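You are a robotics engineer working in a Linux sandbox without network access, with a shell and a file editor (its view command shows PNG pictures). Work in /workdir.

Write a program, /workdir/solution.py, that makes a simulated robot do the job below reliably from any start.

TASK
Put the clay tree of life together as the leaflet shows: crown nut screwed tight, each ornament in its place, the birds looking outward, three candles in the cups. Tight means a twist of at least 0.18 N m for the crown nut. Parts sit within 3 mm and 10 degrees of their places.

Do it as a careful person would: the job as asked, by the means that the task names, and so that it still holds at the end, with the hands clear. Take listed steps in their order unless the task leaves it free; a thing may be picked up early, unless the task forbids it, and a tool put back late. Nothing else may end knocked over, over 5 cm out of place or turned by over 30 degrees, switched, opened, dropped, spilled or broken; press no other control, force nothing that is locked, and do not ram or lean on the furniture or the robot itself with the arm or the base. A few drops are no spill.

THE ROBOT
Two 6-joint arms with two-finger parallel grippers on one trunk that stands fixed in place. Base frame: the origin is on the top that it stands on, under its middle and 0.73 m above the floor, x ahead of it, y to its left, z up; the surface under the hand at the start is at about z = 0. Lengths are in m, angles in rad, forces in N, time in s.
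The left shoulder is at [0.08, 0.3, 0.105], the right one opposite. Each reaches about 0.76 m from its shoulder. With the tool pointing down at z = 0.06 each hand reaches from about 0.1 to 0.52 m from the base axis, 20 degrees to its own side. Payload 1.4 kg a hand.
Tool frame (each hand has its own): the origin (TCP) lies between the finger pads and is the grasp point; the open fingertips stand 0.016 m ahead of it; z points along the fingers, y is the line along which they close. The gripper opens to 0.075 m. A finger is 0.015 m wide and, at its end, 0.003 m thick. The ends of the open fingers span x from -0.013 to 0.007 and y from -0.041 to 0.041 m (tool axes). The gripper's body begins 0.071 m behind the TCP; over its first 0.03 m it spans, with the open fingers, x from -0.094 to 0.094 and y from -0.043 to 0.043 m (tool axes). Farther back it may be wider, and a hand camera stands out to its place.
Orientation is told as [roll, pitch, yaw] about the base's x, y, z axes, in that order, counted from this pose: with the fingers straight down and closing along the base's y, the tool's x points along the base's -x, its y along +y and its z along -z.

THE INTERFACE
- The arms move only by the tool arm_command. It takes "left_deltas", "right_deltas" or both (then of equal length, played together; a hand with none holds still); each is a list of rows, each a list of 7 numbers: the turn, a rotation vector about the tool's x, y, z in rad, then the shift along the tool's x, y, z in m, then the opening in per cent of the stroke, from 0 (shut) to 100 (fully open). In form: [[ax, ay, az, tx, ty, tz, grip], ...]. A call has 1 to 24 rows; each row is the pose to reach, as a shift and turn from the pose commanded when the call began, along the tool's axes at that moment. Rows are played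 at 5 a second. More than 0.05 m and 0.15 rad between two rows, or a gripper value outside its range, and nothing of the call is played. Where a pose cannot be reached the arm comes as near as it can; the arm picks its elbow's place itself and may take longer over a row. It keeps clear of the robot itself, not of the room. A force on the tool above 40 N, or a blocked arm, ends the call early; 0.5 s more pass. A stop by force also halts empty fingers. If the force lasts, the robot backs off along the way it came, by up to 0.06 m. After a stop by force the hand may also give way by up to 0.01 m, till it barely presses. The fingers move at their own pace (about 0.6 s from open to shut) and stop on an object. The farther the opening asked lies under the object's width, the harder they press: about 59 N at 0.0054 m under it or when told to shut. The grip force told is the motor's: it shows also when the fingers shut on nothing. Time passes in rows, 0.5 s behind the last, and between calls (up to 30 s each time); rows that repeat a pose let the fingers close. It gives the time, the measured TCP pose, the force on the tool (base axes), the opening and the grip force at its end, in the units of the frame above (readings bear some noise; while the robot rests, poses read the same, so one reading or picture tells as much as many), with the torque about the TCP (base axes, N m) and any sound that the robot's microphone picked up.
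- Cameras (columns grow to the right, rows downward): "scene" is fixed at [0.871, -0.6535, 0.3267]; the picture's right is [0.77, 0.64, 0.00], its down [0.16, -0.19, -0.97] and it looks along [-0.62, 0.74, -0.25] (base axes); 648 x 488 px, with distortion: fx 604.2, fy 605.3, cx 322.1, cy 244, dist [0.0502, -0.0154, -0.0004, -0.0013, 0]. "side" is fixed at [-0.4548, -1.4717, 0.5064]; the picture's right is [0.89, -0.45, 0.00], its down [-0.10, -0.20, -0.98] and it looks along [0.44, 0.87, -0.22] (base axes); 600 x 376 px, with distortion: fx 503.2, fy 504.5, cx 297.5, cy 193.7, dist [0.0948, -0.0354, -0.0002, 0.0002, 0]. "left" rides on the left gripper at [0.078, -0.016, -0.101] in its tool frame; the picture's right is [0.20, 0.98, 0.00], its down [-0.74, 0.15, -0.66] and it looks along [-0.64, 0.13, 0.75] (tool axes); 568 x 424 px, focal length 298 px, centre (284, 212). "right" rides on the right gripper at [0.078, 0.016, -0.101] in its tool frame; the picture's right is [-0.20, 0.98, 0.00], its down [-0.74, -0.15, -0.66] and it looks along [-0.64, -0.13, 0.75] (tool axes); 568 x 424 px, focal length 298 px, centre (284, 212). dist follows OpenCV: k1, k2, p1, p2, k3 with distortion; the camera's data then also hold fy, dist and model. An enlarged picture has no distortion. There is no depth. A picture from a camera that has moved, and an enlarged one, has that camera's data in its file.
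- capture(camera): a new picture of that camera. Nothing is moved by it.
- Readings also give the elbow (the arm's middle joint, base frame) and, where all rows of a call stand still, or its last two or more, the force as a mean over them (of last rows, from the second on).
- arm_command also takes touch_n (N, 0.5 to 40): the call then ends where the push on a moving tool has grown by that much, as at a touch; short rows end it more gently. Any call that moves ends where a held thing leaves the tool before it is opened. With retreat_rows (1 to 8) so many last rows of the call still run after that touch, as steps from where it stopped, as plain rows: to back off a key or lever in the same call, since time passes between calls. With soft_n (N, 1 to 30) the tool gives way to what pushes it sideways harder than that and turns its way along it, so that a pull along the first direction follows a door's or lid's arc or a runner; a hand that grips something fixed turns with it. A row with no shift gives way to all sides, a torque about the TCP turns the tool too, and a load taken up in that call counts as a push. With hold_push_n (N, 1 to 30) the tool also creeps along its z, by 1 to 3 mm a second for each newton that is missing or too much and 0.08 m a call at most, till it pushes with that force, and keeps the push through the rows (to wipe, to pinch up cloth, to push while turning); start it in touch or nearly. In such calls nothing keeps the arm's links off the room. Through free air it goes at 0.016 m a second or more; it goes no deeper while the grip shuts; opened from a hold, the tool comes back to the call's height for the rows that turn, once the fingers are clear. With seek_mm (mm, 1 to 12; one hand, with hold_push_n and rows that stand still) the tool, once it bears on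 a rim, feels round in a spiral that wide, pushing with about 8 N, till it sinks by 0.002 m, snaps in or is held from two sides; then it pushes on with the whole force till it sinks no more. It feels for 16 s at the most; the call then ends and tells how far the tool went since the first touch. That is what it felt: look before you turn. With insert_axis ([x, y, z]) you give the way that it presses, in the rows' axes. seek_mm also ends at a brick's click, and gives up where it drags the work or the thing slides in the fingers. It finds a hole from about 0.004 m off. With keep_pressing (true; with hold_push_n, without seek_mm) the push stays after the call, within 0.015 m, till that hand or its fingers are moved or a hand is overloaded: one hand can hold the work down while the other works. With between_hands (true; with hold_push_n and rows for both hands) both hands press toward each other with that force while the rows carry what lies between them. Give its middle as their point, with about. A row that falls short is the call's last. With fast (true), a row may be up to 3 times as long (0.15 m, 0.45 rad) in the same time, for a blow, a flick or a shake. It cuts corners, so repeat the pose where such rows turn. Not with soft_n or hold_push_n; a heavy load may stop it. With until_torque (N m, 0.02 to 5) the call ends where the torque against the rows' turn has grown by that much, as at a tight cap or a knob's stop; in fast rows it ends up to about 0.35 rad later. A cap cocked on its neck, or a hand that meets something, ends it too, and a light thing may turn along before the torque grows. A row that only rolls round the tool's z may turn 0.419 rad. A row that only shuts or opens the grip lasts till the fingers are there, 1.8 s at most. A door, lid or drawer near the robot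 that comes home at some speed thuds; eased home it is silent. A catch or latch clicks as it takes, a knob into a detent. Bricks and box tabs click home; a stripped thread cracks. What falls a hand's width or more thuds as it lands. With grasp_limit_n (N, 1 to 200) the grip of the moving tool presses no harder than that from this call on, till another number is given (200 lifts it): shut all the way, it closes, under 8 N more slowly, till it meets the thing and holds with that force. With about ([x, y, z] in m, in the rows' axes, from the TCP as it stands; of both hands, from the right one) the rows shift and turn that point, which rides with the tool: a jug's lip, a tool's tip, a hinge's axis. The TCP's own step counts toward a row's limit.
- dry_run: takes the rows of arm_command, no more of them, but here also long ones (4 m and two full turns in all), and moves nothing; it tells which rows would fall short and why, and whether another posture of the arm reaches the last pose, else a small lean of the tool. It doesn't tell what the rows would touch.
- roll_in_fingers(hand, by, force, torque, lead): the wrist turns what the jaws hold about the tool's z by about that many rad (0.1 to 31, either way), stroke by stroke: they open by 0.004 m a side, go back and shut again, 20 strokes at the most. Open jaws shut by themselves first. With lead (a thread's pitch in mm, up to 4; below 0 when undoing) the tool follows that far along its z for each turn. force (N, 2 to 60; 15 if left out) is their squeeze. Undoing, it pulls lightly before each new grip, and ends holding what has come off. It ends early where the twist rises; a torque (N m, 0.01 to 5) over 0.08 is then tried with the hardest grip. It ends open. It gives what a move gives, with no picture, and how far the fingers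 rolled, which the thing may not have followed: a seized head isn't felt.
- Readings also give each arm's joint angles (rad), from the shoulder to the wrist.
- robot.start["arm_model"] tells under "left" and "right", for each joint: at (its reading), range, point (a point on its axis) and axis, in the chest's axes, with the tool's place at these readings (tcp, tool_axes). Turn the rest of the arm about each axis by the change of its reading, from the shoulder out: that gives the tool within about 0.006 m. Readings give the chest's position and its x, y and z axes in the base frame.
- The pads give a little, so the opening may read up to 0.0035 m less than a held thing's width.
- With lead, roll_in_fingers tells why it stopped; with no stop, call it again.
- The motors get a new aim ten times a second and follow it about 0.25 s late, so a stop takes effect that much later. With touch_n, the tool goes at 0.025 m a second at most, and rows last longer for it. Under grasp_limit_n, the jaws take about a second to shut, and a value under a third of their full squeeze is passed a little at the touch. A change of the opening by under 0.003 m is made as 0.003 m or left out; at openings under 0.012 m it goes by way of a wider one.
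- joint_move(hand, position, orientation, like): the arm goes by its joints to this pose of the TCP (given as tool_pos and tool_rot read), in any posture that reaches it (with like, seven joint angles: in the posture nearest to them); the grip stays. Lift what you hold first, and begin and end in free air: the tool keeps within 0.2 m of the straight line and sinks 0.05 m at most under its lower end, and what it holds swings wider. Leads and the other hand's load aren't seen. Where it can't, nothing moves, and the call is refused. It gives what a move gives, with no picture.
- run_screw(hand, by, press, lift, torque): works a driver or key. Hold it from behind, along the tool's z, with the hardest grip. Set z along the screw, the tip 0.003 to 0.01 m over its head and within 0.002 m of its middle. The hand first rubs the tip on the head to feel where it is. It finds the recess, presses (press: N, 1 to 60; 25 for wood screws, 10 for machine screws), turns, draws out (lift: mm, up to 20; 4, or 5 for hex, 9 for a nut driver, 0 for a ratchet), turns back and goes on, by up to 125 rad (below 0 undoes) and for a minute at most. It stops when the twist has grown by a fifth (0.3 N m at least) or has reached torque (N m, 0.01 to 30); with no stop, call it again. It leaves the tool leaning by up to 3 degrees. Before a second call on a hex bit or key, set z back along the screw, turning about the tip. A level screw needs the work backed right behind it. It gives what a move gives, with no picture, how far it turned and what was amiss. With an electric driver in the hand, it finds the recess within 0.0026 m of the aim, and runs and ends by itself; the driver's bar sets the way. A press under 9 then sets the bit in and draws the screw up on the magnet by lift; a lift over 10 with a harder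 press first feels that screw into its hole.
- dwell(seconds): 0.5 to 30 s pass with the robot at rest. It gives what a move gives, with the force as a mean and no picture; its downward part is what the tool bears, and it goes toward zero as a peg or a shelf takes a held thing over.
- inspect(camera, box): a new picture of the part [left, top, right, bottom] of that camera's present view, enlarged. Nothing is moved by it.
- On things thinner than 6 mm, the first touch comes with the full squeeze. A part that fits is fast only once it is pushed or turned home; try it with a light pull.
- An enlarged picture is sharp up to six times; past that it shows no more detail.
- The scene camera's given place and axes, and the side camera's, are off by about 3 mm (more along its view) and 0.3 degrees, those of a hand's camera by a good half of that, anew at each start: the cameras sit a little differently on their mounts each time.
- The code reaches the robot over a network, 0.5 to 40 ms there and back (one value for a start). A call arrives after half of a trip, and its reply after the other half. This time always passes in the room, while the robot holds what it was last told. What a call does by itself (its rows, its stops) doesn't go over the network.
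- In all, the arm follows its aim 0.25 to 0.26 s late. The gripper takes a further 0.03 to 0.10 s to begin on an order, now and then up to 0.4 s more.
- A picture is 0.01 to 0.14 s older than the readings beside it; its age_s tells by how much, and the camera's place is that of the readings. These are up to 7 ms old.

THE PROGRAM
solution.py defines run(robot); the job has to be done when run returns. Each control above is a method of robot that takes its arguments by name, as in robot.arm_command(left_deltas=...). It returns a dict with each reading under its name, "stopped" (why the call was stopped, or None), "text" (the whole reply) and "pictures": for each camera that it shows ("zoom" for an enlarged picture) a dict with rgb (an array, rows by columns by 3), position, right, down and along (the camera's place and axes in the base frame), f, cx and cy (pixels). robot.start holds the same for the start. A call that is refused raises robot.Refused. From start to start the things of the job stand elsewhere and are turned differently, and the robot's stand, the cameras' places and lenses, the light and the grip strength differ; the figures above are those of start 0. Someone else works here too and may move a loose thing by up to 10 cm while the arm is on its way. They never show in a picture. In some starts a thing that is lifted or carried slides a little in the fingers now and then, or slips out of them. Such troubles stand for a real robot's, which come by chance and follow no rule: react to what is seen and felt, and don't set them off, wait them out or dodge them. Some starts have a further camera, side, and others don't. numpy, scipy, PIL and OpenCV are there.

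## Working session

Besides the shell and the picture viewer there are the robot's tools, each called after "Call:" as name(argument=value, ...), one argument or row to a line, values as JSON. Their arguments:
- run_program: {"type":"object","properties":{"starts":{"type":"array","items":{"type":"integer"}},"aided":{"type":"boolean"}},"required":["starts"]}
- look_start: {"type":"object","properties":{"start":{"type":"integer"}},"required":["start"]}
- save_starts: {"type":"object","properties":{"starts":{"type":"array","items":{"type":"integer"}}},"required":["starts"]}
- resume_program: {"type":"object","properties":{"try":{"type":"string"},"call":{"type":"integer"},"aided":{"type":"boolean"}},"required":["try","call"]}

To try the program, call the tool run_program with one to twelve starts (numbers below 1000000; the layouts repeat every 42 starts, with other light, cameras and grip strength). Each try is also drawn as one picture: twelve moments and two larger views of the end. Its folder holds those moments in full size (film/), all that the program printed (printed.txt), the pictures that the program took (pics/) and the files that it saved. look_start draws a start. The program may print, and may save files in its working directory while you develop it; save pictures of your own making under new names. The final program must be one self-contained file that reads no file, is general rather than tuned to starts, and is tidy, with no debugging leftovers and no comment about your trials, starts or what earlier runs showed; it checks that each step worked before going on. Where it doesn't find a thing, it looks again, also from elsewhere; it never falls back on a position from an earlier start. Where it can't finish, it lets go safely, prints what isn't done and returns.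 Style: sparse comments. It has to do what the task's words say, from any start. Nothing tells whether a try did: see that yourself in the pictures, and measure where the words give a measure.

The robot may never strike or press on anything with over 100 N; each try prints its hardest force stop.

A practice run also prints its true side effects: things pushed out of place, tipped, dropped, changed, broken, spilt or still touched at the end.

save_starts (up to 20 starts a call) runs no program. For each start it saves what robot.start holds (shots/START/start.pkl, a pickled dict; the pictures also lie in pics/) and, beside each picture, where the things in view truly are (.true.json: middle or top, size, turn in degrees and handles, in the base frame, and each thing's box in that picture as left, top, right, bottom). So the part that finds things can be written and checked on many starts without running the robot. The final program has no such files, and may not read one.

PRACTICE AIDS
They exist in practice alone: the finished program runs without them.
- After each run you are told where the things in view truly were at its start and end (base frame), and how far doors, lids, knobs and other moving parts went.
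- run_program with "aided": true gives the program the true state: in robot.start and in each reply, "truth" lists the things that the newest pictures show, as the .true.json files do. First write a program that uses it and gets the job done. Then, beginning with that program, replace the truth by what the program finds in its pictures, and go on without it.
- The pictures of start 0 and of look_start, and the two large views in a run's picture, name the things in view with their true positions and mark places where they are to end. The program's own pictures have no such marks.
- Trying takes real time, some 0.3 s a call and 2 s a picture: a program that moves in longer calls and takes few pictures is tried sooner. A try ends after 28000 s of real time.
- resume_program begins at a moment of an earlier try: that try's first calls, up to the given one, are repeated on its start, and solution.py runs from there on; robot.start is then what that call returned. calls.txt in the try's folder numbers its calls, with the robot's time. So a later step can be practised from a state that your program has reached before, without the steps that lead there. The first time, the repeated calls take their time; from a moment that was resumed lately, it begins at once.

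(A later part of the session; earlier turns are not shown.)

```bash
cd /workdir && cat src/e_arm.py
```

```text
# ---------------------------------------------------------------- arms

STROKE = 0.075
FRICTION_LAG = np.array([0.7, 3.0, 2.5, 7.0, 6.5, 6.5]) * 1e-3
# What the readings hide: joint offsets, sag per N m, turn and shift of the camera, turn and shift of the base.
FLAWS = np.r_[np.zeros(7), 1.1e-3, 1.1e-3, [0.012] * 3, np.zeros(12)]
FLAW_SPREAD = np.r_[[0.015] * 3, [0.05] * 3, 1e-5, 4e-4, 4e-4, [4e-3] * 3, [3e-3] * 3, [1.5e-3] * 3, [0.01] * 3, [8e-3] * 3]


def gravity_torques(hand, q):
    T, points, axes = chain(hand, q)
    masses = [(1, 1.4, (points[..., 1, :] + points[..., 2, :]) / 2), (2, 1.0, (points[..., 2, :] + points[..., 3, :]) / 2),
              (3, 0.8, (points[..., 3, :] + points[..., 4, :]) / 2), (5, 0.78, (T @ [-0.033, 0, -0.101, 1])[..., :3])]
    torques = np.zeros(np.shape(q))
    for last, mass, at in masses:
        lever = at[..., None, :] - points
        torques += (np.arange(6) <= last) * 9.81 * mass * (lever[..., 0] * axes[..., 1] - lever[..., 1] * axes[..., 0])
    return torques


class Arm:
    """One arm, moved and read in true joints and poses."""

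    def __init__(self, robot, hand):
        self.robot, self.hand = robot, hand
        self.side = SIDE[hand]
        self.home = np.array([0.35 * self.side, -0.3, 1.5, 1.2, 0, 0])
        self.grip = STROKE
        self.bias, self.sense = np.zeros(6), np.zeros(6)
        self.reply = self.read(robot.start)
        self.aim = forward(hand, self.reading)
        self.wide = View(robot.capture(camera=hand)["pictures"][hand])
        self.told_lens = inv(self.aim) @ self.wide.pose
        self.screen = painted(self.wide, self.fingers(self.aim), 1) >= 0
        self.window = ~grown(np.pad(self.screen[1:-1, 1:-1], 1, constant_values=True), 26)
        self.sightings = []
        self.assume(FLAWS)

    def assume(self, flaws):
        self.flaws = flaws
        self.lens = nudged(np.eye(4), flaws[12:18]) @ self.told_lens
        self.base = nudged(np.eye(4), flaws[18:], BASE[self.hand])

    def read(self, reply):
        R = Rotation.from_euler("xyz", reply[self.hand + "_tool_rot"]).as_matrix() @ DOWN
        self.reading = inverse(self.hand, pose(R, reply[self.hand + "_tool_pos"]))[0]
        self.opening = reply[self.hand + "_grip_width"]
        return reply

    def hidden(self, q):
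        return self.flaws[:6] + self.flaws[6:12] * gravity_torques(self.hand, q)

    @property
    def q(self):
        return self.reading + self.hidden(self.reading)

    @property
    def tool(self):
        return self.forward(self.q)

    def forward(self, q):
        return self.base @ forward(self.hand, q)

    def solve(self, T):
        q, room = inverse(self.hand, inv(self.base) @ T)
        told = q - self.flaws[:6]
        return q, np.minimum(room, np.minimum(told - JOINT_LOW, JOINT_HIGH - told).min(-1))

    def balls(self, q, opening):
        """Middles and radii of the balls that fill links and hand, with a margin for all but the fingers."""
        T, points, axes = chain(self.hand, q)
        hand = hand_balls(self.hand, opening)
        X = np.concatenate([link_balls(points, axes), apply(T, hand[:, :3])], -2)
        return apply(self.base, X), np.r_[LINK_RADII + 0.008, hand[:, 3] + np.clip(hand[:, 3] - 0.005, 0, 0.005)]

    def fingers(self, tool=None):
        tool = self.tool if tool is None else tool
        return [(shape, tool @ pose(None, [0, side * self.opening / 2, 0])) for side, shape in HAND.items()]

    def look(self, around=None, margin=0.0):
        """A picture, enlarged on the given points if there are any."""
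        if around is None:
            view = View(self.robot.capture(camera=self.hand)["pictures"][self.hand])
        else:
            X, size = np.maximum(apply(inv(self.tool @ self.lens), around), [-9, -9, 0.03]), self.wide.size
            uv = np.clip(self.wide.pixels(X), 0, size)
            share = np.clip(((np.ptp(uv, axis=0) + 2 * margin * self.wide.f / X[:, 2].mean()) / size).max(), 1 / 6, 1)
            low = np.clip((uv.min(0) + uv.max(0) - share * size) / 2, 0, (1 - share) * size)
            box = [int(v) for v in np.r_[low, low + share * size]]
            view = View(self.robot.inspect(camera=self.hand, box=box)["pictures"]["zoom"])
        self.reading = inverse(self.hand, view.pose @ inv(self.told_lens))[0]
        view.pose = self.camera(self.reading)
        return view

    def camera(self, reading):
        return self.forward(reading + self.hidden(reading)) @ self.lens

    def has_in_view(self, cameras, X):
        """Which points each camera pose shows from near by, clear of the open hand and of the picture's edges."""
        local = apply(inv(cameras), X)
        at = np.clip(self.wide.pixels(local), 0, self.wide.size - 1).astype(int)
        return self.window[at[..., 1], at[..., 0]] & (local[..., 2] > 0.1) & (np.linalg.norm(local, axis=-1) < 0.58)

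    def jump(self, q):
        """Goes to a posture by the robot's own path, which also sets the command anew."""
        told = q - self.hidden(q)
        self.sense = np.sign(told - self.reading)
        self.aim = forward(self.hand, told)
        angles = Rotation.from_matrix(self.aim[:3, :3] @ DOWN).as_euler("xyz")
        self.read(self.robot.joint_move(hand=self.hand, position=self.aim[:3, 3].tolist(), orientation=angles.tolist(),
                                        like=joints_to_reading(self.hand, told)))
        self.bias = np.zeros(6)

    def send(self, aims, **options):
        """Plays commanded tool poses; tells whether they ran to their end."""
        for first in range(0, len(aims), 24):
            part = aims[first:first + 24]
            rows = [[*turn_of(D[:3, :3]).tolist(), *D[:3, 3].tolist(), float(np.clip(100 * self.grip / STROKE, 0, 100))]
                    for D in inv(self.aim) @ np.array(part)]
            self.reply = self.read(self.robot.arm_command(**{self.hand + "_deltas": rows}, **options))
            self.aim = part[-1]
            if self.reply["stopped"]:
                self.aim = forward(self.hand, self.reading + self.bias)
                return False
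        return True

    def follow(self, postures, pace=1.0, rest=1, free=True, **options):
        """Goes through postures, ahead of the joints' friction. Only a move that ends in free air shows the sag."""
        corners = np.vstack([self.q, postures])
        path = np.vstack([np.linspace(a, b, int(np.abs(b - a).max() / 0.02) + 1, endpoint=False)
                          for a, b in zip(corners, corners[1:])] + [corners[-1]])
        T = forward(self.hand, path)
        turns = Rotation.from_matrix(T[1:, :3, :3] @ np.swapaxes(T[:-1, :3, :3], 1, 2)).magnitude()
        effort = np.max([np.linalg.norm(np.diff(T[:, :3, 3], axis=0), axis=1) / 0.042, turns / 0.118,
                         np.abs(np.diff(path, axis=0)).max(1) / 0.16], 0)
        done = np.r_[0, np.cumsum(effort / pace + 1e-9)]
        for count in itertools.count(1):
            steps = np.minimum(1, np.minimum(np.arange(1, count + 1) * 0.6, np.arange(count, 0, -1) * 0.4))
            if steps.sum() >= done[-1]:
                break
        rows = np.array([np.interp(np.cumsum(steps) / steps.sum() * done[-1], done, joint) for joint in path.T]).T
        rows -= self.hidden(rows - self.flaws[:6])
        aims, anchor = [], self.reading
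        for q in rows:
            moved = ((q - anchor) * self.sense > 0) | (np.abs(q - anchor) > 0.3 * FRICTION_LAG)
            self.sense, anchor = np.where(moved, np.sign(q - anchor), self.sense), np.where(moved, q, anchor)
            aims.append(forward(self.hand, np.clip(anchor + self.bias + FRICTION_LAG * self.sense, JOINT_LOW, JOINT_HIGH)))
        whole = self.send(aims + aims[-1:] * rest, **options)
        if whole and free:
            self.bias += 0.7 * np.clip(anchor - self.reading, -0.05, 0.05)
        return whole

    def line(self, T, pace=0.5, about=None, **options):
        """Goes straight to a tool pose; about is a point of the tool that is to move straight."""
        start, about = self.tool, np.zeros(3) if about is None else about
        x = np.r_[gap(start, T)[:3], apply(T, about) - apply(start, about)]
        count = int(max(norm(x[:3]) / 0.05, norm(x[3:]) / 0.008)) + 1
        poses = np.array([nudged(start, x * k / count, apply(start, about)) for k in range(1, count + 1)])
        return self.follow(np.clip(self.solve(poses)[0], JOINT_LOW, JOINT_HIGH), pace, **options)

    def settle(self, T, tolerance, about=None, tries=3):
        about = np.zeros(3) if about is None else about
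        for _ in range(tries):
            if norm(apply(T, about) - apply(self.tool, about)) < tolerance and norm(gap(self.tool, T)[:3]) < 0.03:
                return
            self.line(T, 0.4, about)

    def jaws(self, opening, squeeze=None, rows=1):
        self.grip = min(opening, STROKE)
        self.send([self.aim] * rows, **({} if squeeze is None else {"grasp_limit_n": squeeze}))


def calibrate(arm, foot, movable):
    """Finds the arm's flaws from its sightings (joint readings, the foot's pose in the camera's frame, weights, and where
    the foot stood, None if where it is now). Returns the foot's pose, which may shift only if it is movable."""
    readings, seen, weights, stood = zip(*arm.sightings)
    readings, middle = np.array(readings), pose(None, foot.kind.centre)
    torques, seen = gravity_torques(arm.hand, readings), np.array(seen) @ middle
    whitening = np.swapaxes(np.linalg.cholesky(inv(inv(weights) + inv(information(2.5e-3, 6e-4)))), 1, 2)
    spread = np.r_[FLAW_SPREAD, np.array([0.3, 0.05, 0.05]) * (1 if movable else 1e-4)]

    def placed(x):
        return nudged(foot.pose, np.r_[0, 0, x[24:], 0])

    def misses(y):
        x = y * spread
        arm.assume(FLAWS + x[:24])
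        found = arm.forward(readings + arm.flaws[:6] + arm.flaws[6:12] * torques) @ arm.lens @ seen
        true = np.array([placed(x) if T is None else T for T in stood]) @ middle
        off = np.c_[Rotation.from_matrix((found @ inv(true))[:, :3, :3]).as_rotvec(), (found - true)[:, :3, 3]]
        off = (whitening @ off[..., None])[..., 0]
        return np.r_[(off / (1 + (off ** 2).sum(1, keepdims=True) / 40) ** 0.25).ravel(), y]

    y = least_squares(misses, np.r_[(arm.flaws - FLAWS) / FLAW_SPREAD, 0, 0, 0], max_nfev=15).x
    misses(y)
    return placed(y * spread)
```

```bash
cd /workdir && cat src/f_plan.py
```

```text
# ---------------------------------------------------------------- planning

BACK = 0.045
SLACK = 0.015
JOINT_EFFORT = np.array([1.5, 1.5, 1.2, 0.7, 0.7, 0.5])


class Limb:
    """An arm in some postures, as an obstacle."""
    colour = None

    def __init__(self, arm, postures, margin):
        X, radii = arm.balls(np.array(postures), arm.opening)
        keep = (radii > 0.008) | (np.arange(len(radii)) % 3 == 0)
        self.middles, self.radii = X[:, keep].reshape(-1, 3), np.tile(radii[keep] + margin, len(X))
        self.points = np.vstack([self.middles - 0.09, self.middles + 0.09])

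    def field(self, X):
        return (cdist(X, self.middles) - self.radii).min(1)


class Unseen:
    """The room that unknown things might fill: all of it at first, then only what lies round the kit."""
    name, colour, points = "unseen", None, np.array([[-2, -2, 0], [2, 2, 0.3]])

    def __init__(self, height, kit=None):
        self.height, self.edges = height, None if kit is None else ConvexHull(kit[:, :2]).equations

    def beyond(self, X):
        return (X[..., :2] @ self.edges[:, :2].T + self.edges[:, 2]).max(-1)

    def field(self, X):
        if self.edges is None:
            return np.minimum(X[:, 2] - self.height, np.maximum(0.87 * (0.43 - X[:, 0]) + 0.5 * X[:, 2], X[:, 2] - 0.28))
        return np.maximum(0.8 * X[:, 2] + 0.6 * (0.06 - self.beyond(X)), X[:, 2] - self.height)


def clearance(arm, Q, opening, things, load=None):
    """How far links, hand and load (a kind, its pose in the tool's frame) keep from things, table and upper arm."""
    X, radii = arm.balls(Q, opening)
    body = slice(len(LINK_RADII) - 2, len(LINK_RADII) + 19)
    own = (np.linalg.norm(X[:, body, None] - X[:, None, :3], axis=-1) - radii[body, None] - radii[:3]).min((1, 2))
    least = np.min([distances(things, X, radii), 2.5 * (X[..., 2] - radii).min(1) + 0.001, own], 0)
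    if load is not None:
        X = apply(arm.forward(Q) @ load[1], load[0].balls)
        least = np.min([least, distances(things, X, 0.002), X[..., 2].min(1)], 0)
    return least


def stations(arm, kind, poses, rise, things, grasps=None, widths=None, wanted=None):
    """For each grasp and each pose of a part, the cost of taking it there and lifting it by rise, or the reverse."""
    grasps, widths = (kind.grasps, kind.widths) if grasps is None else (grasps, widths)
    tools = poses[None] @ grasps[:, None]
    stops = [tools, tools @ pose(None, -BACK * EZ), shifted(tools, rise * EZ)]
    Q, room = arm.solve(np.array(stops))
    room = room.min(0)
    ok = (room > 0.03) & (np.abs(Q - Q[0]).max((0, -1)) < 1.0)
    if wanted is not None:
        ok &= wanted[:, None]
    clear = np.zeros(ok.shape)
    for width in np.unique(widths):
        pick = np.nonzero(ok & (widths == width)[:, None])
        least = np.full(len(pick[0]), 0.04)
        for stop, share, opening in ((0, 1, SLACK), (1, 0.45, SLACK), (1, 1, SLACK), (2, 0.4, 0), (2, 1, 0)):
            live = least > 0.002
            if live.any():
                q = (1 - share) * Q[0][pick][live] + share * Q[stop][pick][live]
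                least[live] = np.minimum(least[live], clearance(arm, q, width + opening, things))
        clear[pick] = least
    reach = np.linalg.norm(tools[..., :2, 3] - arm.base[:2, 3], axis=-1)
    cost = 0.03 / np.maximum(room, 0.01) + 0.004 / np.maximum(clear, 1e-3) + 0.15 * np.abs(Q[0, ..., 4]) + 0.04 * Q[0, ..., 5] ** 2
    return np.where(clear > 0.002, cost + 3 * np.maximum(reach - 0.42, 0), np.inf)


def find_path(arm, goal, opening, things, load, rng):
    """Postures that lead to the goal at a safe distance from everything, or None."""
    ends = np.array([arm.q, goal])
    tips, tight = arm.forward(ends)[:, :3, 3], clearance(arm, ends, opening, things, load)

    def free(Q):
        away = cdist(arm.forward(Q)[:, :3, 3], tips)
        need = np.minimum((np.minimum(0.6 * tight, tight) - 0.001 + 0.18 * away).min(1), 0.022)
        return clearance(arm, Q, opening, things, load) > need

    def passable(a, b):
        Q = np.linspace(a, b, int(norm((b - a) * JOINT_EFFORT) / 0.045) + 3)[1:-1]
        return free(Q[::4]).all() and free(Q).all()

    if passable(*ends):
        return ends[1:]
    for count, spread in ((60, 0.15), (150, 0.3), (400, 0.6)):
        along = np.clip(rng.uniform(-0.4, 1.4, (count, 1)), 0, 1)
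        nodes = ends[0] + along * (ends[1] - ends[0]) + rng.normal(size=(count, 6)) * rng.uniform(0, spread, (count, 1))
        nodes[:, 1] -= rng.uniform(0, 2 * spread + 0.2, count)
        nodes = np.clip(nodes, JOINT_LOW + 0.12, JOINT_HIGH - 0.12)
        nodes = np.vstack([ends, nodes[free(nodes) & (arm.solve(arm.forward(nodes))[1] > 0.03)]])
        lengths = cdist(nodes * JOINT_EFFORT, nodes * JOINT_EFFORT) + 0.1
        tried = np.zeros(lengths.shape, bool)
        for _ in range(2 * count):
            far, before = dijkstra(lengths, indices=1, return_predecessors=True)
            if far[0] > 1e3:
                break
            way = [0]
            while way[-1] != 1:
                way.append(before[way[-1]])
            for a, b in zip(way, way[1:]):
                if not tried[a, b] and not passable(nodes[a], nodes[b]):
                    lengths[a, b] = lengths[b, a] = 1e6
                    break
                tried[a, b] = True
            else:
                return nodes[way[1:]]
    return None
```

```bash
cd /workdir && cat src/g_eyes.py src/h_hands.py
```

```text
# ---------------------------------------------------------------- moving about and looking

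class Trouble(Exception):
    """A step did not go as planned."""


class Table:
    """The arms and the things on the table, as far as they are known."""

    def __init__(self, robot):
        self.robot = robot
        self.rng = np.random.default_rng(1)
        self.kinds = make_kinds()
        self.arms = [Arm(robot, hand) for hand in HANDS]
        self.things, self.fixtures, self.unseen = [], [], Thing(Unseen(0.155))
        self.foot, self.glances = None, []

    def other(self, arm):
        return self.arms[arm is self.arms[0]]

    def obstacles(self, *without):
        frame = [Thing(self.kinds["arm mount"], arm.base @ pose(None, BASE[arm.hand])) for arm in self.arms]
        frame += [Thing(self.kinds["pole"]), self.unseen]
        return frame + self.fixtures + [t for t in self.things if not any(t.carried_by(w) for w in without)]

    def neighbour(self, arm, postures=None, margin=0.015):
        other = self.other(arm)
        return [Thing(Limb(other, [other.q] if postures is None else postures, margin))]

    def move(self, thing, T):
        change = T @ inv(thing.pose)
        for t in self.things:
            if t.carried_by(thing):
                t.pose = change @ t.pose

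    def travel(self, arm, q, load=None, may_clear=True):
        """Moves an arm to a posture; the other arm goes home first if it is in the way and may be sent."""
        held = load and inv(arm.tool) @ load.pose
        carried, opening = load and (load.kind, held), max(arm.grip, arm.opening)
        if may_clear and distances(self.neighbour(arm, margin=0.05), *arm.balls(np.linspace(arm.q, q, 8), opening)).min() < 0.02:
            self.park(self.other(arm))
        path = find_path(arm, q, opening, self.obstacles(load) + self.neighbour(arm), carried, self.rng)
        if path is None:
            raise Trouble("no free way for the arm")
        whole = arm.follow(path, rest=2)
        if load:
            self.move(load, arm.tool @ held)
        if not whole:
            raise Trouble(f"the arm was stopped: {arm.reply['stopped']}")

    def park(self, arm):
        if np.abs(arm.q - arm.home).max() > 0.1:
            self.travel(arm, arm.home, may_clear=False)

    def viewpoints(self, arm, target, near, far, without=(), steep=(25, 90), beside=None, count=4000):
        """Postures in which the camera has the target in plain view, and the directions it looks along.
        The other arm is taken to be at home unless its postures are given."""
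        rng, out = self.rng, target - BASE[arm.hand]
        slope = np.arcsin(rng.uniform(*np.sin(np.radians(steep)), count))
        R = spin(2, rng.normal(np.arctan2(out[1], out[0]), 1.2, count)) @ spin(1, np.pi / 2 + slope)
        R = R @ spin(2, rng.normal(np.pi / 2, 1.0, count))
        eyes = target - R[..., 2] * rng.uniform(near, far, (count, 1))
        Q, room = arm.solve(pose(R @ spin(0, -rng.uniform(0.2, 0.35, count)), eyes) @ inv(arm.lens))
        Q, eyes = Q[room > 0.1][:count // 8], eyes[room > 0.1][:count // 8]
        if not len(Q):
            return Q, eyes
        beside = [self.other(arm).home] if beside is None else beside
        rays = unit(eyes - target)
        sight = target + rays[:, None] * np.geomspace(0.012, 0.85 * np.linalg.norm(eyes - target, axis=1), 24).T[..., None]
        links = arm.balls(Q, STROKE)[0][:, :len(LINK_RADII) - 3]
        ok = np.linalg.norm(sight[:, :, None] - links[:, None], axis=-1).min((1, 2)) > 0.07
        screens = [t for t in self.obstacles(*without) if t is not self.unseen] + self.neighbour(arm, beside[:1], -0.004)
        ok &= distances(screens, sight, 0.0) > 0.005
        ok &= clearance(arm, Q, STROKE, self.obstacles() + self.neighbour(arm, beside)) > 0.025
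        return Q[ok], -rays[ok]

    def around(self, point, radius, without=None):
        """Shapes and poses of the parts near a point."""
        return [(t.kind.shape, t.pose) for t in self.things if t is not without and norm(t.centre - point) < t.kind.radius + radius]

    def fit(self, views, thing, belief, hands, reaches=(6, 4, 2, 1), start=None):
        if thing.kind.round:
            belief, axis = belief.copy(), thing.pose[:3, 2]
            belief[:3, :3] = inv(inv(belief[:3, :3]) + 0.05 * np.outer(axis, axis))
        others = self.around(thing.centre, thing.kind.radius + 0.08, thing) + hands
        return Fit(views, thing.kind, thing.pose, belief, others, reaches, start)

    def visit(self, arm, q):
        arm.grip = STROKE
        try:
            self.travel(arm, q)
        except Trouble:
            return False
        return True

    def learn(self, arm, movable, count):
        """Learns the arm's flaws by looking at the foot from many sides."""
        foot, visited, wanted = self.foot, [], len(arm.sightings) + count
        self.park(self.other(arm))
        for _ in range(2 * count):
            Q = np.vstack([self.viewpoints(arm, foot.centre, 0.2, far, [foot], (20, 90))[0] for far in (0.3, 0.45, 0.7)])
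            if len(arm.sightings) == wanted or not len(Q):
                break
            distance = np.linalg.norm((arm.forward(Q) @ arm.lens)[:, :3, 3] - foot.centre, axis=1)
            merit = -4 * distance - 0.15 * np.linalg.norm((Q - arm.q) * JOINT_EFFORT, axis=1)
            if visited:
                merit += cdist(Q * [2, 1, 1, 1.3, 1.3, 0.6], np.array(visited) * [2, 1, 1, 1.3, 1.3, 0.6]).min(1)
            visited.append(Q[np.argmax(merit)])
            if self.visit(arm, visited[-1]):
                view = arm.look(foot.points, 0.01 if len(arm.sightings) > 1 else 0.05)
                fit = self.fit([view], foot, information(0.12, 0.04), arm.fingers(), (35, 25, 16, 10, 6, 4, 2, 1))
                if fit.score > 0.45:
                    arm.sightings.append([arm.reading, inv(view.pose) @ fit.pose, fit.weights, None])
                    self.move(foot, calibrate(arm, foot, movable))
        return len(arm.sightings) >= 4

    def learn_both(self, count):
        arms = sorted(self.arms, key=lambda arm: norm(BASE[arm.hand] - self.foot.centre))
        learnt = [self.learn(arm, arm is arms[0], count) for arm in arms]
        for sighting in arms[0].sightings + arms[1].sightings:
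            sighting[3] = self.foot.pose if sighting[3] is None else sighting[3]
        if not all(learnt):
            raise Trouble("the foot could not be seen well enough")

    # ------------------------------------------------------------ searching

    def patches(self, arm, view, shrink, point, without=None):
        screens = arm.fingers() + [(t.kind.shape, t.pose) for t in self.fixtures if t.kind.name == "leaflet"]
        view.slack = 0.0015 if arm.sightings else 0.01
        return find_patches(view, self.around(point, 2, without), screens, shrink, view.scale(point))

    def close_up(self, arm, points, kinds, without=None):
        """The patches that might be one of the kinds, in an enlarged picture of these points."""
        view, middle = arm.look(points, 0.022), (points.min(0) + points.max(0)) / 2
        reach = (0.5 * np.ptp(points, axis=0).max() + 0.015) * view.scale(middle)
        return [p for p in self.patches(arm, view, 4, middle, without)
                if any(p.might_be(k) for k in kinds) and norm(p.middle - view.project(middle)) < reach][:4]

    def identify(self, arm, patch, kinds, least=0.55):
        """Adds the thing that a patch of a wide picture shows, if it is of one of the kinds."""
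        rays = patch.view.direction(patch.pixels)
        points = patch.view.pose[:3, 3] + rays * norm(patch.point - patch.view.pose[:3, 3])
        others = self.around(patch.point, 0.2) + arm.fingers()
        found = [(*recognise([p], [k for k in kinds if p.might_be(k)], others), p) for p in self.close_up(arm, points, kinds)]
        for score, kind, T, patch in sorted(found, key=lambda f: -f[0]):
            if score > least and self.has_room(kind, T):
                self.things.append(Thing(kind, kind.settled(T), patch))
                return self.things[-1]

    def has_room(self, kind, T):
        return np.mean(distances(self.things, apply(T, kind.balls)[:, None], 0.0) < 0.001) < 0.1

    def confirm(self, arm, thing):
        """Holds a second view against the first. A thing that it does not bear out is forgotten."""
        first, others = thing.glimpse, self.around(thing.centre, 0.2, thing)
        kinds = [k for k in self.kinds.values() if k.colour is not None and first.might_be(k)]
        found = [recognise([first, second], [k for k in kinds if second.might_be(k)], others)
                 for second in self.close_up(arm, thing.points, [thing.kind], thing)]
        score, kind, T = max(found, key=lambda f: f[0], default=(0, None, None))
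        if score > 0.6:
            thing.kind, thing.pose, thing.glimpse = kind, kind.settled(T), None
        else:
            self.things.remove(thing)

    def missing(self, kit, sure):
        """The kinds of which the table has too few."""
        found = [t.kind for t in self.things if not (sure and t.glimpse)]
        return [kind for kind in dict.fromkeys(kit) if found.count(kind) < kit.count(kind)]

    @staticmethod
    def shows(arm, cameras, X, before):
        """Which points the cameras show from above, and from another direction than before."""
        rays = unit(X - cameras[..., None, :3, 3])
        return arm.has_in_view(cameras, X) & (rays[..., 2] < -0.55) & ((rays * before).sum(-1) < 0.93)

    def next_view(self, X, worth, before):
        """Sends an arm where most of the points' worth is in view. Points that no arm gets to see lose worth."""
        best = (0, None, None)
        for arm in self.arms:
            chance = worth ** 2 * (np.linalg.norm(X - BASE[arm.hand], axis=1) < 0.66) + 1e-12
            for k in self.rng.choice(len(X), 3, p=chance / chance.sum()):
                Q = self.viewpoints(arm, X[k], 0.22, 0.5, self.things, (35, 90), count=2000)[0][:80]
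                if not len(Q):
                    worth[k] *= 0.6
                    continue
                gain = self.shows(arm, arm.forward(Q) @ arm.lens, X, before) @ worth
                gain = gain / (2.5 + np.linalg.norm((Q - arm.q) * JOINT_EFFORT, axis=1))
                best = max(best, (gain.max(), arm, Q[np.argmax(gain)]), key=lambda b: b[0])
        return best[1] if best[1] and self.visit(*best[1:]) else None

    def search(self, kit, near, spread):
        """Looks over the table, beginning round a point, till every part of the kit is seen from two sides."""
        cells = np.mgrid[0.0:0.68:0.03, -0.75:0.68:0.03, 0.015:0.02].reshape(3, -1).T
        cells = cells[distances([t for t in self.obstacles(*self.things) if t is not self.unseen], cells[:, None], 0.0) > 0.006]
        worth, leads = 1 / (1 + (np.linalg.norm(cells - near, axis=1) / spread) ** 3), np.zeros(len(cells))
        for _ in range(45):
            if not self.missing(kit, True):
                break
            unsure = [t for t in self.things if t.glimpse]
            X = np.vstack([cells] + [t.centre for t in unsure])
            before = np.vstack([0 * cells] + [t.glimpse.view.direction(t.glimpse.middle) for t in unsure])
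            worth /= worth.max()
            wanted = (worth + leads) * (1 if self.missing(kit, False) else 0.001)
            wanted, start = np.r_[wanted, np.full(len(unsure), 10.0)], wanted + 1e-15
            arm = self.next_view(X, wanted, before)
            fade = wanted[:len(cells)] / start
            if arm:
                view = arm.look()
                shown = self.shows(arm, view.pose, X, before)
                sight = X[:, None] + np.linspace(0.03, 0.5, 16)[:, None] * (view.pose[:3, 3] - X[:, None])
                fade *= np.where(shown, np.where(distances(self.things + self.fixtures, sight, 0.0) > 0.008, 0.03, 0.4), 1)[:len(cells)]
            worth, leads = worth * fade, leads * fade * 0.8
            if arm:
                for k, thing in enumerate(unsure, len(cells)):
                    if shown[k] and distances([t for t in self.things if t is not thing], sight[k:k + 1], 0.0)[0] > 0.008:
                        self.confirm(arm, thing)
                for point in self.scan(arm, view, kit, cells):
                    leads[np.argmin(np.linalg.norm(cells - point, axis=1))] = 6
        return not self.missing(kit, False)

    def scan(self, arm, view, kit, cells):
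        """Identifies what is new in a wide picture; returns the places of patches at its edges."""
        leads = []
        for patch in self.patches(arm, view, 1, view.pose[:3, 3] * [1, 1, 0]):
            kinds = [k for k in self.missing(kit, True) if patch.might_be(k)]
            known = distances(self.things, patch.point[None, None], 0.0)[0] < 0.001
            if kinds and not known and np.linalg.norm(cells - patch.point, axis=1).min() < 0.04:
                if self.shows(arm, view.pose, patch.point[None], 0)[0]:
                    self.identify(arm, patch, kinds)
                else:
                    leads.append(patch.point)
        return leads

    def glance(self, arm, point):
        """A wide picture of a point from above, if the arm can get one, and the patches in it."""
        Q, rays = self.viewpoints(arm, point, 0.28, 0.55, self.things, (45, 90))
        if len(Q):
            self.visit(arm, Q[np.argmin(np.linalg.norm((Q - arm.q) * JOINT_EFFORT, axis=1) + 3 * rays[:, 2])])
        view = arm.look()
        self.glances.append((arm, arm.reading, view))
        return self.patches(arm, view, 1, point)

    def find_foot(self):
        """Looks along the table for a large patch of the foot's colour, then straight at it."""
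        foot = self.kinds["foot"]
        spots = [(0.22, 0.08), (0.42, 0.1), (0.32, 0.34), (0.2, 0.5), (0.42, 0.4), (0.15, 0.2)] * 2
        for (x, y), arm in itertools.product(spots, self.arms):
            if self.foot and len(self.glances) > 5:
                return
            large = [p for p in self.glance(arm, np.array([x, y * arm.side, 0])) if p.might_be(foot) and p.area > 0.3 * foot.area]
            if large and not self.foot and large[0].point[1] * arm.side > -0.12:
                for patch in self.glance(arm, large[0].point)[:2]:
                    if not self.foot and patch.might_be(foot):
                        self.foot = self.identify(arm, patch, [foot], 0.65)
        if not self.foot:
            raise Trouble("the foot is not to be found")

    def survey(self, kit):
        """Finds the foot, learns the arms by it, then finds the fixtures and the parts."""
        for arm in self.arms:
            arm.jump(arm.home)
        self.find_foot()
        self.foot.pose, self.foot.glimpse = pose(spin(2, heading(self.foot.pose)), self.foot.centre * [1, 1, 0]), None
        self.unseen = Thing(Unseen(0.085))
        self.learn_both(6)
        self.find_fixtures()
        self.search(kit, self.foot.centre, 0.45)
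        self.unseen = Thing(Unseen(0.3, np.vstack([t.points for t in self.obstacles() if t is not self.unseen])))

    def find_fixtures(self):
        for arm, reading, view in self.glances:
            view.pose = arm.camera(reading)
        views, masks = [g[2] for g in self.glances], [g[0].screen for g in self.glances]
        for name in ("leaflet", "pin rack", "candle rack"):
            kind = self.kinds[name]
            (x0, y0, _), (x1, y1, top) = kind.points.min(0), kind.points.max(0)
            far, low = (0.15, 0.002) if name == "leaflet" else (x1, top)
            corners = np.array([(x0, y0, low), (x0, y1, low), (far, y1, top), (far, y0, top)])
            spots = np.mgrid[0.1:0.66:0.009, -0.7:0.6:0.009, 0:1].reshape(3, -1).T
            spots = spots[distances(self.things + self.fixtures, spots[:, None] + corners / 2 - [0, 0, 0.003], 0.0) > 0.005]
            score, T = find_board(views, masks, corners, pose(np.tile(np.eye(3), (len(spots), 1, 1)), spots))
            if score > 0.3:
                self.fixtures.append(Thing(kind, T))


# ---------------------------------------------------------------- taking and placing

class Place:
    """Where a part is to sit (mm, in its host's frame), and how deep it goes in or on."""

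    def __init__(self, name, kind, host, at, depth, yaw=0.0):
        self.name, self.kind, self.on, self.part = name, kind, host, None
        self.seat, self.depth = pose(spin(2, yaw), np.array(at) * MM), depth * MM
        self.rise = self.depth + 0.012

    @property
    def pose(self):
        return self.seat if self.on is None else self.on.part.pose @ self.seat


def leaflet_steps(kinds):
    """The leaflet's steps. The foot's -y is its front and its -x the left."""
    def step(name, kind, host, at, depth, yaw=0.0):
        steps.append(Place(name, kinds[kind], host, at, depth, yaw))
        return steps[-1]

    steps = []
    base = step("foot", "foot", None, (0, 0, 0), 0)
    sides = (("left", -1), ("right", 1))
    for kind, row, y in (("pomegranate", "front", -41), ("cactus", "back", 41)):
        for side, s in sides:
            step(f"{row} {side} {kind}", kind, base, (36 * s, y, 21.9), 15)
    long = step("long bough", "long bough", base, (0, 0, 51.4), 97.6)
    for kind, (side, s) in zip(("pink flower", "orange flower"), sides):
        step(kind, kind, long, (90 * s, 0, 18.8), 15)
    step("bead", "bead", base, (0, 0, 77.4), 71.6)
    short = step("short bough", "short bough", base, (0, 0, 113.4), 35.6)
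    crown = step("crown nut", "crown nut", base, (0, 0, 139.4), 9.6)
    for kind, (side, s) in zip(("teal bird", "yellow bird"), sides):
        step(kind, kind, short, (52 * s, 0, 26.5), 15, np.pi * (s < 0))
    step("top candle", "candle", crown, (0, 0, 18), 16)
    for side, s in sides:
        step(f"{side} candle", "candle", long, (135 * s, 0, 38), 16)
    return steps
```

```bash
cd /workdir && cat src/b_shapes.py
```

```text
# ---------------------------------------------------------------- shapes
# A shape is a list of convex pieces of one colour each. Sizes are in mm; z runs up from a part's lowest point.

BLUE, PINK, GREEN, RED, ORANGE, YELLOW, TEAL, PURPLE, WOOD, GREY, DARK, METAL = range(12)


class Piece:
    def __init__(self, colour, points):
        hull = ConvexHull(np.asarray(points, float) * MM)
        self.colour = colour
        self.points = hull.points[hull.vertices]
        self.planes = np.unique(hull.equations.round(7), axis=0)


def lathe(colour, profile, x=0.0, y=0.0, sides=32):
    a = np.arange(sides) * 2 * np.pi / sides
    return Piece(colour, [(x + r * np.cos(t), y + r * np.sin(t), z) for r, z in profile for t in a])


def slab(colour, outline, y0, y1):
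    return Piece(colour, [(x, y, z) for x, z in outline for y in (y0, y1)])


def block(colour, xs, ys, zs):
    return Piece(colour, list(itertools.product(xs, ys, zs)))


def rod(colour, a, b, r, end=None, sides=16):
    """A round bar between two points of the xz plane, of radius r, or from r to end."""
    a, b = np.array([a[0], 0, a[1]], float), np.array([b[0], 0, b[1]], float)
    t = np.arange(sides)[:, None] * 2 * np.pi / sides
    ring = np.cos(t) * EY + np.sin(t) * np.cross(EY, unit(b - a))
    return Piece(colour, np.vstack([a + r * ring, b + (r if end is None else end) * ring]))


def bevelled(colour, outline, half, bevel):
    outline = np.array(outline, float)
    inner = outline - bevel * unit(outline - outline.mean(0))
    layers = ((outline, half - bevel), (0.7 * outline + 0.3 * inner, half - 0.3 * bevel), (inner, half))
    return Piece(colour, [(x, s * y, z) for ring, y in layers for x, z in ring for s in (-1, 1)])


def lobes(colour, count, profile, width):
    """Ribs round the z axis; the profile gives their crests."""
    top = max(r for r, _ in profile)
    t = np.radians([-80, -50, -25, 0, 25, 50, 80])
    lobe = [((top - width + width * np.cos(a)) * r / top, width * np.sin(a) * r / top, z) for r, z in profile for a in t]
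    lobe = np.array(lobe + [(0, 0, profile[0][1]), (0, 0, profile[-1][1])])
    return [Piece(colour, lobe @ spin(2, 2 * np.pi * k / count).T) for k in range(count)]


def disc(x, z, r, sides=12):
    return [(x + r * np.cos(a), z + r * np.sin(a)) for a in np.arange(sides) * 2 * np.pi / sides]


def leaf(x, z, slope, length, width):
    along, across = np.array([np.cos(slope), np.sin(slope)]), np.array([-np.sin(slope), np.cos(slope)])
    rim = ((-1, 0), (-0.25, 0.95), (0.15, 0.95), (1, 0), (0.15, -0.95), (-0.25, -0.95))
    return [(x, z) + along * length * s + across * width * t for s, t in rim]


def pin():
    return lathe(METAL, [(1.7, 0), (2.4, 0.9), (2.4, 15)], sides=16)


def socket(x, y, top):
    return lathe(GREEN, [(7.35, top - 19.5), (7.35, top)], x, y)


def foot():
    return [lathe(BLUE, [(73.1, 0), (74, 13), (72.7, 15.3), (40.1, 18.3)], sides=64),
            lathe(PINK, [(40.1, 18.3), (22.9, 25.4)], sides=48), lathe(PINK, [(22.9, 25.4), (16, 43.2)]),
            lathe(PINK, [(16, 43.2), (17.1, 51)]), block(DARK, (-4.5, 4.5), (-2.8, 2.8), (51, 139)),
            lathe(METAL, [(3, 139), (3, 149)], sides=16),
            *(socket(x, y, 36.9) for x in (-36, 36) for y in (-41, 41))]


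def bough(path, leaves, extras):
    half = [rod(BLUE, a, b, 6.8) for a, b in zip(path, path[1:])] + extras
    half += [slab(GREEN, leaf(x, z, -26 * DEG, 10.8, 4.8), s * 5.5, s * 7.8) for x, z in leaves for s in (-1, 1)]
    hub = [lathe(BLUE, [(14.8, 0), (17.85, 5), (17.85, 21.1), (14.8, 26)]), block(METAL, (-5.4, 5.4), (-3.6, 3.6), (25, 26.05))]
    return hub + half + [Piece(p.colour, p.points * [-1, 1, 1] / MM) for p in half]


def long_bough():
    crest = [slab(GREEN, leaf(48 + 23.8 * np.sin(a), 31 + 23.8 * np.cos(a), np.pi / 2 - a, 7.9, 4.7), -1.8, 1.8)
             for a in np.radians([-35, 0, 35])]
    extras = [bevelled(BLUE, disc(48, 31, 18.1), 3.2, 2.5), slab(RED, disc(48, 31, 4.3), -4.2, 4.2), socket(90, 0, 33.8),
              lathe(YELLOW, [(7.5, 32.5), (15, 36.8)], 135), lathe(YELLOW, [(15.05, 36.8), (15.05, 53.3), (14.1, 54)], 135), *crest]
    path = [(10, 14.8), (45.5, 7.6), (116, 7.6), (131, 15.3), (135, 22), (135, 32.5)]
    return bough(path, [(42.2, 8.7), (66.1, 8), (115, 8)], extras)


def short_bough():
    return bough([(10, 14), (36.5, 8.8), (49.6, 10.5), (52, 16), (52, 22)], [(34.2, 9.6)], [socket(52, 0, 41.5)])


def pomegranate():
    return [pin(), lathe(RED, [(4.8, 15.3), (12.25, 18.7), (14, 21.6), (14, 31.65), (11.9, 35.1), (4, 40)]),
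            lathe(YELLOW, [(3.9, 40), (5.6, 44.05)], sides=12)]


def cactus():
    return [pin(), *lobes(GREEN, 12, [(8.4, 15.2), (12.5, 19.3), (12.5, 43.5), (10.55, 47.25), (4.1, 51)], 2.5),
            lathe(PINK, [(3.45, 51), (5.05, 54.2)], sides=10)]


def flower(colour):
    return [pin(), lathe(colour, [(7, 15.3), (7, 21)]),
            *lobes(colour, 8, [(13.1, 21), (15.3, 22.5), (15.3, 30.9), (14.2, 32)], 4.35),
            lathe(GREY, [(5.9, 32), (5.1, 34.1), (2.5, 35.4)], sides=16)]


def bird(colour):
    body = [(-8, 19.8), (7.3, 19), (11.8, 21.5), (14.25, 26.5), (15, 29.5), (11.6, 35.6), (4.2, 37.1), (-9.8, 34.9), (-11.9, 31.8)]
    wing = [(-9.3, 31.1), (1.8, 33.1), (5.7, 30.7), (7.1, 28.6), (6.4, 25.9), (2.4, 23), (-0.9, 23.3)]
    return [pin(), lathe(colour, [(7, 15), (7, 20)]), bevelled(colour, body, 7, 3),
            bevelled(colour, [(-9.8, 26.4), (-7.2, 34.1), (-19.25, 45.9), (-24.55, 39)], 4.2, 1),
            lathe(colour, [(5.5, 34.7), (6.95, 36.6), (6.95, 43.15), (5.5, 45.4), (1.5, 47.4)], 10, sides=20),
            rod(ORANGE, (16, 41), (24.1, 41), 2.85, 0.3, sides=10), slab(GREY, wing, -7.2, 7.2)]


def candle():
    return [lathe(PURPLE, [(8.5, 0), (9, 0.5), (9, 61.8), (2.8, 68)])]


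def bead():
    return [lathe(ORANGE, [(14, 0), (17.5, 8), (17.5, 28), (14, 36)])]


def nut():
    return [lathe(PINK, [(12, 0), (12, 12.5)]), lathe(YELLOW, [(11, 12.5), (15, 16.8)]),
            lathe(YELLOW, [(15.05, 16.8), (15.05, 33.3), (14.1, 34)])]


def finger(side):
    """A little oversize, in the tool's frame, with the inner face at y = 0."""
    cuts = [(17.5, -7, 7.5, 3.7), (-16, -32, 9.5, 8), (-32, -47, 11, 13.5), (-50, -90, 13.5, 24), (-62, -96, 15, 30)]
    return [Piece(DARK, [(x, side * y, z) for z, x0, x1, thick in pair for x in (x0, x1) for y in (0, thick)])
            for pair in zip(cuts, cuts[1:])]


def palm():
    return [block(DARK, (-97, 5), (-52, 52), (-85, -61))]


def leaflet():
    return [slab(GREY, [(0, 0), (205, 0), (152, 260), (148, 260)], -211, 211)]


def rack(x, y):
    return [block(WOOD, (-x, x), (-y, y), (0, 20))]


def arm_mount():
    return [block(DARK, (-37, 37), (-100, 100), (0, 8)), lathe(DARK, [(45, 0), (45, 70), (55, 80), (55, 145)], sides=12)]


def pole():
    return [lathe(DARK, [(57, 0), (57, 105)], sides=12), lathe(DARK, [(32, 105), (32, 600)], sides=12)]
```

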